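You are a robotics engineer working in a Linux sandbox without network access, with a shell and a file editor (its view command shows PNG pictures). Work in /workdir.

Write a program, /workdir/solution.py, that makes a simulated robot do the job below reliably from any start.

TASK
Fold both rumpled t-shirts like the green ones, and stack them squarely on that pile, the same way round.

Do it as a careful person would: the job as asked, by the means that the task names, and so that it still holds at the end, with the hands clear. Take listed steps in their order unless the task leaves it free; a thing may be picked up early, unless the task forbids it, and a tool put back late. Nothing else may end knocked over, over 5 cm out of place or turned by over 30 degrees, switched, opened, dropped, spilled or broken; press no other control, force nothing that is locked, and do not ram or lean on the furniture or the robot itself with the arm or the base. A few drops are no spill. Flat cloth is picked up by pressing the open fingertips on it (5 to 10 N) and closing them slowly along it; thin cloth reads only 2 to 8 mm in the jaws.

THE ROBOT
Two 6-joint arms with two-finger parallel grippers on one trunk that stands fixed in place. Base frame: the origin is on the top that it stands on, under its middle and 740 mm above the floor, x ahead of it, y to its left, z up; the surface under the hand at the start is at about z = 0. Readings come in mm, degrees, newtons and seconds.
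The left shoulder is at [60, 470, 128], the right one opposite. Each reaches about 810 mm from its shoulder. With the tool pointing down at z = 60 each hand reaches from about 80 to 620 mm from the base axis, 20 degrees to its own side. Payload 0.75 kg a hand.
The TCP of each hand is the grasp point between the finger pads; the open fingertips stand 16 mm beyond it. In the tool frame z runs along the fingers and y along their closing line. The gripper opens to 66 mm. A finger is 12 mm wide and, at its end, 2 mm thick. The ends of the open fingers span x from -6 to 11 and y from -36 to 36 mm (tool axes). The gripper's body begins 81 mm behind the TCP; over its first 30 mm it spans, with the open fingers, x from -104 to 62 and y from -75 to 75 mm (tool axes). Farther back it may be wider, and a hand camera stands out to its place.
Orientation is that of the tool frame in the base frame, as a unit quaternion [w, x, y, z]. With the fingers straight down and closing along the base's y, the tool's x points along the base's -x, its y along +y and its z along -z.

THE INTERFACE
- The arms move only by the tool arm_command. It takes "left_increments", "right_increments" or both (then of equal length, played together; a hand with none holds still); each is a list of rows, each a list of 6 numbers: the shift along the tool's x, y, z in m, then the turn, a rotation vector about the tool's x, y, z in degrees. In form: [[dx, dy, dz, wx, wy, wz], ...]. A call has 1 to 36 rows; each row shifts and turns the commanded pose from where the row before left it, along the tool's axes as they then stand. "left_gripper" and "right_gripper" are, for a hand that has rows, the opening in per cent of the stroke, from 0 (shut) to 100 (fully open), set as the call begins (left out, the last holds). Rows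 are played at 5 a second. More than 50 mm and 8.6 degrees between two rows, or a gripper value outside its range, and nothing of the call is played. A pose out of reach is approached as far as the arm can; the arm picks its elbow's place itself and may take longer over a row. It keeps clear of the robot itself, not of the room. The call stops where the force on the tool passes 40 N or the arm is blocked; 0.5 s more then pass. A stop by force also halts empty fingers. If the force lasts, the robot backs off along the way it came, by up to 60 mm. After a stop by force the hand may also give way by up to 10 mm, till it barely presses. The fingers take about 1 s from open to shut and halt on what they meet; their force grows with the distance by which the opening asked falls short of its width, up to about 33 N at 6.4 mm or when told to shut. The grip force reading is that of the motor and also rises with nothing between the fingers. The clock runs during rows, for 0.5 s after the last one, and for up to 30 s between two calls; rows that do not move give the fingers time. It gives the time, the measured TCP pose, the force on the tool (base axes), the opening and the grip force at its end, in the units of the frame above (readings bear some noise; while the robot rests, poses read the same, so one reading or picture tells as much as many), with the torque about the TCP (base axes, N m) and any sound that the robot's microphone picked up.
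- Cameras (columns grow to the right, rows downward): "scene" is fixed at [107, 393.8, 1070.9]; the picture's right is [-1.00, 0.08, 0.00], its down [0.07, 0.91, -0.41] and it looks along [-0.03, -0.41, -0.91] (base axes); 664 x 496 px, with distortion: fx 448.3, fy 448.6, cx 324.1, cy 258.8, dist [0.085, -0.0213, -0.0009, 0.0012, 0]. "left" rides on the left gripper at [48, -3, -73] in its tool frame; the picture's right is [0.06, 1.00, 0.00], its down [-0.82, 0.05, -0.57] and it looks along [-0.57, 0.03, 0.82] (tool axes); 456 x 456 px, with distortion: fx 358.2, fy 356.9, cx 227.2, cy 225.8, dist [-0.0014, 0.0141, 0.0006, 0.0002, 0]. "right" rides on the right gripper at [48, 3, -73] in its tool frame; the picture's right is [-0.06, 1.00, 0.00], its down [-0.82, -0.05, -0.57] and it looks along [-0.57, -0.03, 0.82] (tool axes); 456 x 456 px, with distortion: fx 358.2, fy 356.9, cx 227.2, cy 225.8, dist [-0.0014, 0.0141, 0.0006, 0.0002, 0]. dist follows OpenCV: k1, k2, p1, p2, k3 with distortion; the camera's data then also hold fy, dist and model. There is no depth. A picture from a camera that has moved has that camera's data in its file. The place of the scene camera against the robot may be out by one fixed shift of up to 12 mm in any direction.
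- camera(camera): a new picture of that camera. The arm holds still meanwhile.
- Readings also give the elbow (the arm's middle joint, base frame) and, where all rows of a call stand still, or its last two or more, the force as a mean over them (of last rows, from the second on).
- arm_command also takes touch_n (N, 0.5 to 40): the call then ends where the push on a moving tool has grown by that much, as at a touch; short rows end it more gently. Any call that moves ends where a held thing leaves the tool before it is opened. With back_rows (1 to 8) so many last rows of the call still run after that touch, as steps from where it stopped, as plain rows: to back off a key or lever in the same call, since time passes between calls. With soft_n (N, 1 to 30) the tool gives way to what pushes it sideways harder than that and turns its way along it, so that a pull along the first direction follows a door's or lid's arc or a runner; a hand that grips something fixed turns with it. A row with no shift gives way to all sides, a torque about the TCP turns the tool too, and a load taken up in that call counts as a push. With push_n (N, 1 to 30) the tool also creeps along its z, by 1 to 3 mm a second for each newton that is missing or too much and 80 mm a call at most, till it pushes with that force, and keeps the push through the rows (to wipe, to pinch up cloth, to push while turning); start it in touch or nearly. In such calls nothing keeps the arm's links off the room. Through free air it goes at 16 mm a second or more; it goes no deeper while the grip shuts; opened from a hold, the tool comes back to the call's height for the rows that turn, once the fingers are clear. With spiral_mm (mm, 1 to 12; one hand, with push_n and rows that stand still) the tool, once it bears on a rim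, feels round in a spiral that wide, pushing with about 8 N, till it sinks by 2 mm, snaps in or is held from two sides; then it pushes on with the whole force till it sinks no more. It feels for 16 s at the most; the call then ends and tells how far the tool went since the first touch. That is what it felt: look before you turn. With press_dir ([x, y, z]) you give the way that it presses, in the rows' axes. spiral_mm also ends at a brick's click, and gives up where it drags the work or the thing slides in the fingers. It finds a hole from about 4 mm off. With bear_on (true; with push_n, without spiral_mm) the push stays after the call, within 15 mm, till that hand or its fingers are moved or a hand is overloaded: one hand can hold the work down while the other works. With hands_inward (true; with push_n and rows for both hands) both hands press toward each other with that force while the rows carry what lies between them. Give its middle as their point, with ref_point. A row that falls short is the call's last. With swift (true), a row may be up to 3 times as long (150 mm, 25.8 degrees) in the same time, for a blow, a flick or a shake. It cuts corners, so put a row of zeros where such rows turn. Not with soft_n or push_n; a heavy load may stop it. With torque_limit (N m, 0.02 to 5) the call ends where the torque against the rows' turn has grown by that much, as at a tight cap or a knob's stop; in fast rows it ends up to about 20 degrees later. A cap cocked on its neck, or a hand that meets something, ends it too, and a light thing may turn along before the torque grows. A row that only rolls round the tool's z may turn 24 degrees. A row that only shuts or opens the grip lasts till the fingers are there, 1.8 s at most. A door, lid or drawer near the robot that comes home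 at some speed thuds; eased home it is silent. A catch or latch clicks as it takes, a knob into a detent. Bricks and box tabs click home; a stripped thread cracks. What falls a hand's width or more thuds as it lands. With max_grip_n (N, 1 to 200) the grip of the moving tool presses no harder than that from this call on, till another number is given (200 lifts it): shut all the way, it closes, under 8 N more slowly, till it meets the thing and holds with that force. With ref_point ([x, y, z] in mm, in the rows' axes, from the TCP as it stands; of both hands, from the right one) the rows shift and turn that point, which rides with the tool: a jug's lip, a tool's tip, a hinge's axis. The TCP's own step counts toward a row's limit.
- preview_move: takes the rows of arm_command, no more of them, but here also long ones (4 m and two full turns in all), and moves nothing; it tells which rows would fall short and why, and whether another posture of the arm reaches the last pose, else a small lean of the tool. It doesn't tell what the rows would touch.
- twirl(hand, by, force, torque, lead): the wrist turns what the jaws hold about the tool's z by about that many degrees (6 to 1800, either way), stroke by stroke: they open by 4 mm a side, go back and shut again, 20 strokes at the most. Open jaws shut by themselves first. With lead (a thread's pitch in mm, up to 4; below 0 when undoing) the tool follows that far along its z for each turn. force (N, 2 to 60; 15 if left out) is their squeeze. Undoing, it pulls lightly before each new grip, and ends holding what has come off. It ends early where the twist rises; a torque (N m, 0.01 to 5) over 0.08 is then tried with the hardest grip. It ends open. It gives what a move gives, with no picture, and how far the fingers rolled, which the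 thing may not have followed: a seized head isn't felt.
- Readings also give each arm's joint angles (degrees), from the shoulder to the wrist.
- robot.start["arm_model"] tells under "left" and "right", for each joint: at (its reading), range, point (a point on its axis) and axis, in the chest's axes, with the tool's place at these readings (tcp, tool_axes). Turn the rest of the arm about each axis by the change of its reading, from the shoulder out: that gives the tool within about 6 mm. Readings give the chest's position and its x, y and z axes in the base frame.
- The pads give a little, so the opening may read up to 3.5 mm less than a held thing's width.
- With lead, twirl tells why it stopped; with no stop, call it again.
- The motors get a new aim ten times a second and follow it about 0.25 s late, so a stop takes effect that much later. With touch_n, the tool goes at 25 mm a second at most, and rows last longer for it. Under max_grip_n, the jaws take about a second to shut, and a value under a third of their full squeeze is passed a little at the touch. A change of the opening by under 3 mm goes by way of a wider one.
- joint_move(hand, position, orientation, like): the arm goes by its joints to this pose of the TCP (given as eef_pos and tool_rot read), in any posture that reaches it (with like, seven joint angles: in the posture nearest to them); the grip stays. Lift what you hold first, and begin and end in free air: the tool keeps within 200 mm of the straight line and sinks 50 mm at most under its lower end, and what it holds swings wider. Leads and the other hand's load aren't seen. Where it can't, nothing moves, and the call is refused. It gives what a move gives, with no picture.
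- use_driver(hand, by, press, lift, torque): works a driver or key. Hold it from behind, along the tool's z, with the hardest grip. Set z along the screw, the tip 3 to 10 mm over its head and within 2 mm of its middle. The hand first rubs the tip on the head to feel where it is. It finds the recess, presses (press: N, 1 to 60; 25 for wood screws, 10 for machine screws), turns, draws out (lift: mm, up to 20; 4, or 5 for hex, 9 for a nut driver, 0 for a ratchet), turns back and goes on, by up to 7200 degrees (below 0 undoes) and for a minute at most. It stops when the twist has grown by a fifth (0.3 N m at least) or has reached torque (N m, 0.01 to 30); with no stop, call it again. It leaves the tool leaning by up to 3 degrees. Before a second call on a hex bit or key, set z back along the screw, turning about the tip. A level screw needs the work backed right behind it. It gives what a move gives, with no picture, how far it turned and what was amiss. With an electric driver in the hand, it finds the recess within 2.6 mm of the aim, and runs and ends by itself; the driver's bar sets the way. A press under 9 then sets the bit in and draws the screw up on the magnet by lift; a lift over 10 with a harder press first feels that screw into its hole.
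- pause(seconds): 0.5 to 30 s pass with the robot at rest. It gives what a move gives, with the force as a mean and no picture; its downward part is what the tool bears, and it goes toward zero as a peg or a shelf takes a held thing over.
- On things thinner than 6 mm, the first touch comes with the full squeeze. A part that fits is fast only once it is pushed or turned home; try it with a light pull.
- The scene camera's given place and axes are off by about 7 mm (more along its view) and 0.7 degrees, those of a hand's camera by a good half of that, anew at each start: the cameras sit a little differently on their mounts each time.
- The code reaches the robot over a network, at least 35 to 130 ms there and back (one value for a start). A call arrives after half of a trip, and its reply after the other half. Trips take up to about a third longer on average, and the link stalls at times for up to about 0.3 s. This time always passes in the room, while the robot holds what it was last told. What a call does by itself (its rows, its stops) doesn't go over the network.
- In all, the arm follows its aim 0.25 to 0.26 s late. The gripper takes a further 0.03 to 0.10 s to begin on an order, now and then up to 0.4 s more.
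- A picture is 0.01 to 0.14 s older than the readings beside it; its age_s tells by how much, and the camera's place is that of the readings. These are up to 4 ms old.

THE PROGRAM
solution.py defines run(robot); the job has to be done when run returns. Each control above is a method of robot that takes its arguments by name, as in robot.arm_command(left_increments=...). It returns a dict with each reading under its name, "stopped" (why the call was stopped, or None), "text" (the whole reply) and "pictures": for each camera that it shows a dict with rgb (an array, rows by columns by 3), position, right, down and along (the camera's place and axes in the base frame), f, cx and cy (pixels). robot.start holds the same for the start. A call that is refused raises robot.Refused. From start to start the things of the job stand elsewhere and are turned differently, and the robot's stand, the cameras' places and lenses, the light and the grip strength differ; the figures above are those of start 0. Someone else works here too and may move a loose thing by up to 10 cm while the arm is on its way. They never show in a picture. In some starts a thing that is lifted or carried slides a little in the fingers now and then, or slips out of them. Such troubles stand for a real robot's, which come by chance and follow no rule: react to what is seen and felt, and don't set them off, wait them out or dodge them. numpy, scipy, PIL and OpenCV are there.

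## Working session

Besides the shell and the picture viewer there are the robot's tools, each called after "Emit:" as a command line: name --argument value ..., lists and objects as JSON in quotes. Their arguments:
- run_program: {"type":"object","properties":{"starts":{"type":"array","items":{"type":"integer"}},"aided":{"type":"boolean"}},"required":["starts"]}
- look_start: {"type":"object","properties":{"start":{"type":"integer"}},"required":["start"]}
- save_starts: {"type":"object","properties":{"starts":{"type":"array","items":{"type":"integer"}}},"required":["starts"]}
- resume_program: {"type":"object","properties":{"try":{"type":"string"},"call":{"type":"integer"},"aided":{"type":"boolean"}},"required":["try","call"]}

Start 0 reads:
clock: 0.0
left_eef_pos: [395.5, 469.7, 202.9]
left_tool_rot: [-0.007, 0.0, 1.0, 0.001]
left_contact_force: [0.0, 0.3, -0.6]
left_torque: [0.0, 0.01, 0.03]
left_opening: 66.0
left_finger_force: 0.0
left_joint angles: [0.1, -3.8, 0.0, 99.3, -0.1, 85.4, 0.1]
left_elbow: [100.1, 469.8, 431.0]
right_eef_pos: [285.8, -437.1, 355.4]
right_tool_rot: [-0.005, 0.001, 1.0, -0.002]
right_contact_force: [-0.4, 0.4, 0.4]
right_torque: [0.0, 0.0, 0.02]
right_opening: 66.0
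right_finger_force: 0.1
right_joint angles: [8.4, -19.2, 0.0, 84.7, -0.1, 115.2, 8.4]
right_elbow: [18.0, -475.9, 431.0]
chest position: [-0.1, -0.1, 128.1]
chest axes: [[1.0, -0.0002, 0.0], [0.0002, 1.0, 0.0], [0.0, 0.0, 1.0]]
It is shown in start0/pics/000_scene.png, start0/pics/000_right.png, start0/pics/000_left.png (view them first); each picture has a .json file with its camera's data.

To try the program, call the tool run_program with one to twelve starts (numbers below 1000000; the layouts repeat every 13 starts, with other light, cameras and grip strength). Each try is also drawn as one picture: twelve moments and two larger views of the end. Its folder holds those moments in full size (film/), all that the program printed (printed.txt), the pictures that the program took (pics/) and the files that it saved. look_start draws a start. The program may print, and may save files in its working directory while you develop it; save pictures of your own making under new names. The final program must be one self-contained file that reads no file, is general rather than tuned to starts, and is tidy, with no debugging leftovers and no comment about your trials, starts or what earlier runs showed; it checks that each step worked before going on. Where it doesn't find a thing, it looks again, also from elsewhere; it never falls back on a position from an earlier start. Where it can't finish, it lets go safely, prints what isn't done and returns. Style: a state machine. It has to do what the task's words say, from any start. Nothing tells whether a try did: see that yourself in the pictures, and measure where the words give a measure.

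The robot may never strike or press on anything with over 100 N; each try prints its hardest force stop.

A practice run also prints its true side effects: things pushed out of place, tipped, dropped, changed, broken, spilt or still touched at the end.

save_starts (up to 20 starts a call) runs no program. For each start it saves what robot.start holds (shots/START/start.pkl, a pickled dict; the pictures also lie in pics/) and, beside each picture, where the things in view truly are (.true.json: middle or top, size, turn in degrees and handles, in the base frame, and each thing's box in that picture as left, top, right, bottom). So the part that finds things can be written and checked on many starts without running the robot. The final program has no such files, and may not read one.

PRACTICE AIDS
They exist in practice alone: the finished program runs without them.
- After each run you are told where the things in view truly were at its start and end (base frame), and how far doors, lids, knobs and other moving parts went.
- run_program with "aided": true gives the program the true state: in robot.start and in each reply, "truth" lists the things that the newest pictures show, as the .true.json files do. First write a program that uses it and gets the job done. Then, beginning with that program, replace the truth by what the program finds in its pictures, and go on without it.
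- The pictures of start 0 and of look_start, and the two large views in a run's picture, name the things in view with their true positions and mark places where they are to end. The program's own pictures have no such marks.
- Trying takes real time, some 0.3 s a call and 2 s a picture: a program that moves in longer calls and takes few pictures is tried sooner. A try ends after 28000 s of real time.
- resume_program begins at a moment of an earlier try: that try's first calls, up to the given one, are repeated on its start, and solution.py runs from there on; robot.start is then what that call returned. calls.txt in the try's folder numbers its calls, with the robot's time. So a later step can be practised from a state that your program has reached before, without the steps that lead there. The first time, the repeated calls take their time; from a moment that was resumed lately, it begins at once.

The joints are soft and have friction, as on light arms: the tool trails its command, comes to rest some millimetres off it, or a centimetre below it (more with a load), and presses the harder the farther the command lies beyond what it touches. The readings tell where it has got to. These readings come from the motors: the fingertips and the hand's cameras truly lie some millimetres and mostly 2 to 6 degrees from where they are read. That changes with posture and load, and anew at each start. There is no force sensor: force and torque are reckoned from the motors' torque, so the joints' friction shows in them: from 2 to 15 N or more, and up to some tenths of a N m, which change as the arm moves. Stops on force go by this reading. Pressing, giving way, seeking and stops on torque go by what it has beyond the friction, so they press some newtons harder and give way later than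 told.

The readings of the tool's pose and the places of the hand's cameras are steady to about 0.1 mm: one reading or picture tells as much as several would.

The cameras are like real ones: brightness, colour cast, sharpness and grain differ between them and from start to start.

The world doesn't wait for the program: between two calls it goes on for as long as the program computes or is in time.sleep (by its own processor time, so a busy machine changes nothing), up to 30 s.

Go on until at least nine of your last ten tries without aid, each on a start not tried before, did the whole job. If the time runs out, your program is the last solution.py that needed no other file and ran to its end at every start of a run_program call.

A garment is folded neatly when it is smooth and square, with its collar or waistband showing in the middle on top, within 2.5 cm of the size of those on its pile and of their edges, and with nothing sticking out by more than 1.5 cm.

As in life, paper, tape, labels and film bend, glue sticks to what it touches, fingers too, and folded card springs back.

```bash
cd /workdir && ls -laR . | head -50 && cat start0/pics/*.json && nproc && free -g && python3 -c "import cv2, scipy, numpy; print(cv2.__version__, scipy.__version__, numpy.__version__)"
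```

```text
.:
total 16
drwxr-xr-x  4 agent agent 4096 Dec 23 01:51 .
drwxr-xr-x 22 root  root  4096 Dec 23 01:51 ..
drwxr-xr-x  2 agent agent 4096 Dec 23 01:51 pics
drwxr-xr-x  3 agent agent 4096 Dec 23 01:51 start0

./pics:
total 8
drwxr-xr-x 2 agent agent 4096 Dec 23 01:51 .
drwxr-xr-x 4 agent agent 4096 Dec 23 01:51 ..

./start0:
total 12
drwxr-xr-x 3 agent agent 4096 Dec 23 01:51 .
drwxr-xr-x 4 agent agent 4096 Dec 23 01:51 ..
drwxr-xr-x 2 agent agent 4096 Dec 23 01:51 pics

./start0/pics:
total 1000
drwxr-xr-x 2 agent agent   4096 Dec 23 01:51 .
drwxr-xr-x 3 agent agent   4096 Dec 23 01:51 ..
-rw-r--r-- 1 agent agent    273 Jan  1  1970 000_left.json
-rw-r--r-- 1 agent agent 220506 Jan  1  1970 000_left.png
-rw-r--r-- 1 agent agent    275 Jan  1  1970 000_right.json
-rw-r--r-- 1 agent agent 298549 Jan  1  1970 000_right.png
-rw-r--r-- 1 agent agent    274 Jan  1  1970 000_scene.json
-rw-r--r-- 1 agent agent 483256 Jan  1  1970 000_scene.png
{"position": [348.7, 467.1, 276.9], "right": [-0.0597, 0.9982, 0.0033], "down": [0.8257, 0.0475, 0.5621], "along": [0.5609, 0.0362, -0.8271], "f": 358.2, "cx": 227.2, "cy": 225.8, "fy": 356.9, "dist": [-0.0014, 0.0141, 0.0006, 0.0002, 0], "model": "radial", "age_s": 0.023}{"position": [238.9, -433.1, 429.7], "right": [0.0616, 0.9981, -0.003], "down": [0.8237, -0.0491, 0.5648], "along": [0.5637, -0.0372, -0.8252], "f": 358.2, "cx": 227.2, "cy": 225.8, "fy": 356.9, "dist": [-0.0014, 0.0141, 0.0006, 0.0002, 0], "model": "radial", "age_s": 0.033}{"position": [107.0, 393.8, 1070.9], "right": [-0.9968, 0.0793, 0.0], "down": [0.0724, 0.9102, -0.4078], "along": [-0.0324, -0.4065, -0.9131], "f": 448.3, "cx": 324.1, "cy": 258.8, "fy": 448.6, "dist": [0.085, -0.0213, -0.0009, 0.0012, 0], "model": "radial", "age_s": 0.021}2
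               total        used        free      shared  buff/cache   available
Mem:               3           0           3           0           0           3
Swap:              0           0           0
4.12.0 1.16.1 2.3.5
```

View /workdir/start0/pics/000_scene.png

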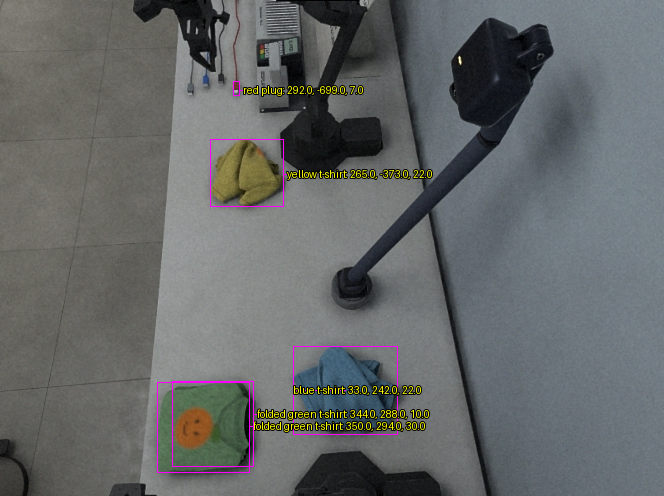

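View /workdir/start0/pics/000_right.png

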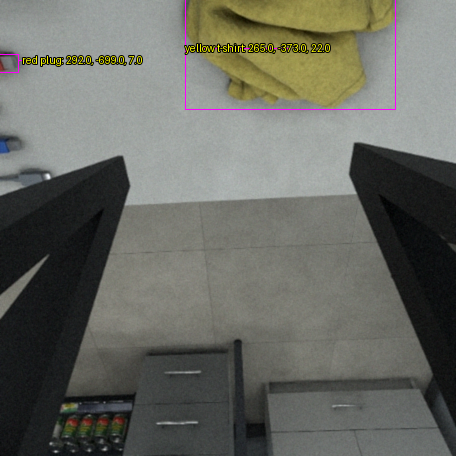

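View /workdir/start0/pics/000_left.png

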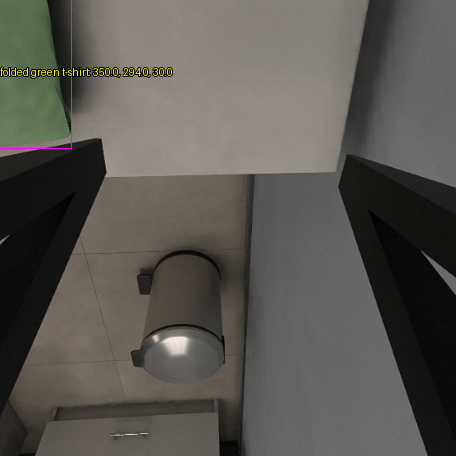

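Emit:
save_starts --starts '[0,1,2,3,4,5,6,7,8,9,10,11,12,13,14,15,16,17,18,19]'

```text
shots/0: start.pkl, pics/000_scene.true.json, pics/000_right.true.json, pics/000_left.true.json
shots/1: start.pkl, pics/000_scene.true.json, pics/000_right.true.json, pics/000_left.true.json
shots/2: start.pkl, pics/000_scene.true.json, pics/000_right.true.json, pics/000_left.true.json
shots/3: start.pkl, pics/000_scene.true.json, pics/000_right.true.json, pics/000_left.true.json
shots/4: start.pkl, pics/000_scene.true.json, pics/000_right.true.json, pics/000_left.true.json
shots/5: start.pkl, pics/000_scene.true.json, pics/000_right.true.json, pics/000_left.true.json
shots/6: start.pkl, pics/000_scene.true.json, pics/000_right.true.json, pics/000_left.true.json
shots/7: start.pkl, pics/000_scene.true.json, pics/000_right.true.json, pics/000_left.true.json
shots/8: start.pkl, pics/000_scene.true.json, pics/000_right.true.json, pics/000_left.true.json
shots/9: start.pkl, pics/000_scene.true.json, pics/000_right.true.json, pics/000_left.true.json
shots/10: start.pkl, pics/000_scene.true.json, pics/000_right.true.json, pics/000_left.true.json
shots/11: start.pkl, pics/000_scene.true.json, pics/000_right.true.json, pics/000_left.true.json
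shots/12: start.pkl, pics/000_scene.true.json, pics/000_right.true.json, pics/000_left.true.json
shots/13: start.pkl, pics/000_scene.true.json, pics/000_right.true.json, pics/000_left.true.json
shots/14: start.pkl, pics/000_scene.true.json, pics/000_right.true.json, pics/000_left.true.json
shots/15: start.pkl, pics/000_scene.true.json, pics/000_right.true.json, pics/000_left.true.json
shots/16: start.pkl, pics/000_scene.true.json, pics/000_right.true.json, pics/000_left.true.json
shots/17: start.pkl, pics/000_scene.true.json, pics/000_right.true.json, pics/000_left.true.json
shots/18: start.pkl, pics/000_scene.true.json, pics/000_right.true.json, pics/000_left.true.json
shots/19: start.pkl, pics/000_scene.true.json, pics/000_right.true.json, pics/000_left.true.json
```

Emit:
look_start --start 1

```text
clock: 0.0
left_eef_pos: [395.5, 470.8, 203.2]
left_tool_rot: [-0.007, 0.0, 1.0, 0.0]
left_contact_force: [-0.6, -0.5, -0.3]
left_torque: [0.0, -0.01, -0.01]
left_opening: 65.9
left_finger_force: 0.0
left_joint angles: [-0.2, -3.8, 0.0, 99.2, 0.0, 85.4, -0.2]
left_elbow: [100.0, 470.0, 430.9]
right_eef_pos: [362.1, -463.2, 321.1]
right_tool_rot: [-0.006, 0.001, 1.0, -0.002]
right_contact_force: [-0.5, -0.4, 0.5]
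right_torque: [0.01, 0.03, -0.01]
right_opening: 65.9
right_finger_force: 0.1
right_joint angles: [1.4, -7.9, 0.0, 80.9, -0.1, 107.7, 1.4]
right_elbow: [78.0, -470.0, 433.0]
chest position: [0.1, -0.0, 128.1]
chest axes: [[1.0, -0.0002, 0.0], [0.0002, 1.0, 0.0], [0.0, 0.0, 1.0]]
pictures: runs/002_start1/pics/000_scene.png, runs/002_start1/pics/000_right.png, runs/002_start1/pics/000_left.png
```

```bash
cd /workdir && ls shots/0 shots/0/pics && cat shots/0/pics/000_scene.true.json && echo && cat shots/1/pics/000_scene.true.json && python3 -c "
import pickle
d=pickle.load(open('shots/0/start.pkl','rb'))
for k,v in d.items():
    if k!='pictures': print(k,':',v)
    else:
        for c,p in v.items(): print(c,{a:(b if a!='rgb' else b.shape) for a,b in p.items()})
"
mkdir -p tools; cat > tools/mont.py <<'E'
import sys,cv2,numpy as np
def mont(files,out,cols=3,scale=1.0,labels=None):
    ims=[cv2.imread(f) if isinstance(f,str) else f for f in files]
    ims=[cv2.resize(i,None,fx=scale,fy=scale,interpolation=cv2.INTER_AREA if scale<1 else cv2.INTER_CUBIC) for i in ims]
    h=max(i.shape[0] for i in ims);w=max(i.shape[1] for i in ims)
    rows=(len(ims)+cols-1)//cols
    M=np.zeros((rows*h,cols*w,3),np.uint8)
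    for k,i in enumerate(ims):
        r,c=divmod(k,cols);M[r*h:r*h+i.shape[0],c*w:c*w+i.shape[1]]=i
        l=labels[k] if labels else (files[k][-28:] if isinstance(files[k],str) else str(k))
        cv2.putText(M,l,(c*w+4,r*h+14),0,0.45,(0,255,255),1)
    cv2.imwrite(out,M)
if __name__=='__main__':
    mont(sys.argv[4:],sys.argv[1],int(sys.argv[2]),float(sys.argv[3]))
E
python3 tools/mont.py pics/m1.png 3 1 shots/{0,1,2,3,4,5}/pics/000_scene.png; python3 tools/mont.py pics/m2.png 3 1 shots/{6,7,8,9,10,11,12,13,14}/pics/000_scene.png
```

```text
shots/0:
pics
start.pkl

shots/0/pics:
000_left.json
000_left.png
000_left.true.json
000_right.json
000_right.png
000_right.true.json
000_scene.json
000_scene.png
000_scene.true.json
{"time_s": 0.0, "things": [{"name": "yellow t-shirt", "centre": [265.0, -373.0, 22.0], "corners": [[346.0, -427.0, 10.0], [272.0, -267.0, 14.0], [164.0, -334.0, 12.0], [263.0, -480.0, 14.0]], "top_z": 60.0, "own_corners": [[300.0, -359.0, 6.0], [317.0, -372.0, 2.0], [253.0, -318.0, 3.0], [328.0, -432.0, 1.0]], "lies_open": 0.25, "neck": [220.0, -383.0, 4.0], "box": [210, 139, 283, 206]}, {"name": "blue t-shirt", "centre": [33.0, 242.0, 22.0], "corners": [[154.0, 205.0, 2.0], [93.0, 323.0, 7.0], [-55.0, 313.0, 13.0], [-40.0, 180.0, 4.0]], "top_z": 60.0, "own_corners": [[116.0, 265.0, 2.0], [22.0, 325.0, 1.0], [-33.0, 300.0, 1.0], [145.0, 197.0, 1.0]], "lies_open": 0.25, "neck": [-28.0, 232.0, 2.0], "box": [293, 346, 397, 434]}, {"name": "folded green t-shirt", "centre": [350.0, 294.0, 30.0], "size": [180.0, 199.0, 20.0], "yaw": 91.0, "tilt": 0, "foot_top_z": [20.0, 41.0], "box": [157, 382, 249, 472]}, {"name": "folded green t-shirt", "centre": [344.0, 288.0, 10.0], "size": [180.0, 199.0, 20.0], "yaw": 89.0, "tilt": 0, "foot_top_z": [-2.0, 22.0], "box":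 [172, 381, 253, 466]}, {"name": "red plug", "centre": [292.0, -699.0, 7.0], "size": [16.0, 14.0, 53.0], "yaw": 0.0, "tilt": 90, "foot_top_z": [0.0, 14.0], "box": [233, 81, 239, 95]}]}
{"time_s": 0.0, "things": [{"name": "yellow t-shirt", "centre": [287.0, -356.0, 22.0], "corners": [[379.0, -386.0, 10.0], [265.0, -252.0, 14.0], [179.0, -345.0, 12.0], [313.0, -459.0, 14.0]], "top_z": 60.0, "own_corners": [[317.0, -332.0, 6.0], [337.0, -341.0, 2.0], [261.0, -305.0, 3.0], [363.0, -396.0, 1.0]], "lies_open": 0.25, "neck": [246.0, -377.0, 4.0], "box": [427, 306, 519, 391]}, {"name": "blue t-shirt", "centre": [74.0, 215.0, 22.0], "corners": [[169.0, 250.0, 7.0], [40.0, 323.0, 13.0], [-20.0, 203.0, 4.0], [156.0, 118.0, 2.0]], "top_z": 60.0, "own_corners": [[157.0, 189.0, 2.0], [110.0, 291.0, 1.0], [51.0, 300.0, 1.0], [143.0, 116.0, 1.0]], "lies_open": 0.26, "neck": [18.0, 240.0, 2.0], "box": [182, 273, 278, 348]}, {"name": "folded green t-shirt", "centre": [350.0, 294.0, 30.0], "size": [180.0, 199.0, 20.0], "yaw": 91.0, "tilt": 0, "foot_top_z": [20.0, 41.0], "box": [217, 172, 298, 246]}, {"name": "folded green t-shirt", "centre": [344.0, 288.0, 10.0], "size": [180.0, 199.0, 20.0], "yaw": 89.0, "tilt": 0, "foot_top_z": [-2.0, 22.0], "box": [220, 201, 300, 252]}, {"name": "grey plug", "centre": [433.0, -706.0, 6.0], "size": [17.0, 11.0, 49.0], "yaw": 0.0, "tilt": 90, "foot_top_z": [0.0, 11.0]}, {"name": "blue plug", "centre": [386.0, -731.0, 7.0], "size": [16.0, 14.0, 53.0], "yaw": 0.0, "tilt": 90, "foot_top_z": [0.0, 14.0], "box": [648, 392, 657, 400]}, {"name": "black plug", "centre": [339.0, -741.0, 6.0], "size": [17.0, 11.0, 49.0], "yaw": 0.0, "tilt": 90, "foot_top_z": [0.0, 11.0], "box": [638, 410, 655, 421]}]}stopped : None
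text : clock: 0.0
left_eef_pos: [395.5, 469.7, 202.9]
left_tool_rot: [-0.007, 0.0, 1.0, 0.001]
left_contact_force: [0.0, 0.3, -0.6]
left_torque: [0.0, 0.01, 0.03]
left_opening: 66.0
left_finger_force: 0.0
left_joint angles: [0.1, -3.8, 0.0, 99.3, -0.1, 85.4, 0.1]
left_elbow: [100.1, 469.8, 431.0]
right_eef_pos: [285.8, -437.1, 355.4]
right_tool_rot: [-0.005, 0.001, 1.0, -0.002]
right_contact_force: [-0.4, 0.4, 0.4]
right_torque: [0.0, 0.0, 0.02]
right_opening: 66.0
right_finger_force: 0.1
right_joint angles: [8.4, -19.2, 0.0, 84.7, -0.1, 115.2, 8.4]
right_elbow: [18.0, -475.9, 431.0]
chest position: [-0.1, -0.1, 128.1]
chest axes: [[1.0, -0.0002, 0.0], [0.0002, 1.0, 0.0], [0.0, 0.0, 1.0]]
clock : 0.0
left_eef_pos : [395.5, 469.7, 202.9]
left_tool_rot : [-0.007, 0.0, 1.0, 0.001]
left_contact_force : [0.0, 0.3, -0.6]
left_torque : [0.0, 0.01, 0.03]
left_opening : 66.0
left_finger_force : 0.0
left_joint angles : [0.1, -3.8, 0.0, 99.3, -0.1, 85.4, 0.1]
left_elbow : [100.1, 469.8, 431.0]
right_eef_pos : [285.8, -437.1, 355.4]
right_tool_rot : [-0.005, 0.001, 1.0, -0.002]
right_contact_force : [-0.4, 0.4, 0.4]
right_torque : [0.0, 0.0, 0.02]
right_opening : 66.0
right_finger_force : 0.1
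right_joint angles : [8.4, -19.2, 0.0, 84.7, -0.1, 115.2, 8.4]
right_elbow : [18.0, -475.9, 431.0]
chest position : [-0.1, -0.1, 128.1]
chest axes : [[1.0, -0.0002, 0.0], [0.0002, 1.0, 0.0], [0.0, 0.0, 1.0]]
scene {'position': array([ 107. ,  393.8, 1070.9]), 'right': array([-0.9968,  0.0793,  0.    ]), 'down': array([ 0.0724,  0.9102, -0.4078]), 'along': array([-0.0324, -0.4065, -0.9131]), 'f': 448.3, 'cx': 324.1, 'cy': 258.8, 'fy': 448.6, 'dist': array([ 0.085 , -0.0213, -0.0009,  0.0012,  0.    ]), 'model': 'radial', 'age_s': 0.021, 'rgb': (496, 664, 3)}
right {'position': array([ 238.9, -433.1,  429.7]), 'right': array([ 0.0616,  0.9981, -0.003 ]), 'down': array([ 0.8237, -0.0491,  0.5648]), 'along': array([ 0.5637, -0.0372, -0.8252]), 'f': 358.2, 'cx': 227.2, 'cy': 225.8, 'fy': 356.9, 'dist': array([-0.0014,  0.0141,  0.0006,  0.0002,  0.    ]), 'model': 'radial', 'age_s': 0.033, 'rgb': (456, 456, 3)}
left {'position': array([348.7, 467.1, 276.9]), 'right': array([-0.0597,  0.9982,  0.0033]), 'down': array([0.8257, 0.0475, 0.5621]), 'along': array([ 0.5609,  0.0362, -0.8271]), 'f': 358.2, 'cx': 227.2, 'cy': 225.8, 'fy': 356.9, 'dist': array([-0.0014,  0.0141,  0.0006,  0.0002,  0.    ]), 'model': 'radial', 'age_s': 0.023, 'rgb': (456, 456, 3)}
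arm_model : {'left': {'at': [0.11, -3.77, 0.0, 99.27, -0.11, 85.36, 0.08], 'range': [[-175.0, 175.0], [-104.0, 70.0], [0.0, 0.0], [2.0, 178.0], [-175.0, 175.0], [-105.0, 126.0], [-175.0, 175.0]], 'point': [[60.0, 470.0, -48.0], [60.0, 470.0, 0.0], [60.0, 470.0, 0.0], [99.7, 469.9, 303.3], [298.8, 469.6, 284.2], [398.3, 469.4, 274.6], [396.7, 469.6, 169.9]], 'axis': [[0.0, 0.0, -1.0], [0.0019, 1.0, 0.0], [0.0, 0.0, 0.0], [0.0019, 1.0, 0.0], [-0.9954, 0.0018, 0.0957], [0.002, 1.0, 0.0018], [0.0148, -0.0019, 0.9999]], 'slides': [False, False, False, False, False, False, False], 'tcp': [395.4, 469.7, 74.9], 'tool_axes': [[-0.9999, -0.0002, 0.014], [-0.0002, 1.0, 0.0019], [-0.0141, 0.0019, -0.9999]]}, 'right': {'at': [8.38, -19.24, 0.0, 84.75, -0.1, 115.16, 8.38], 'range': [[-175.0, 175.0], [-104.0, 70.0], [0.0, 0.0], [2.0, 178.0], [-175.0, 175.0], [-105.0, 126.0], [-175.0, 175.0]], 'point': [[60.0, -470.0, -48.0], [60.0, -470.0, 0.0], [60.0, -470.0, 0.0], [17.8, -476.2, 302.9], [197.9, -449.7, 385.8], [287.9, -436.4, 427.3], [286.7, -436.8, 322.5]], 'axis': [[0.0, 0.0, 1.0], [-0.1457, 0.9893, 0.0], [0.0, 0.0, 0.0], [-0.1457, 0.9893, 0.0], [0.9003, 0.1326, 0.4146], [-0.145, 0.9894, -0.0015], [-0.0113, -0.0032, -0.9999]], 'slides': [False, False, False, False, False, False, False], 'tcp': [285.7, -437.1, 227.5], 'tool_axes': [[-0.9999, 0.0016, 0.0105], [0.0016, 1.0, -0.0032], [-0.0105, -0.0032, -0.9999]]}}
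```

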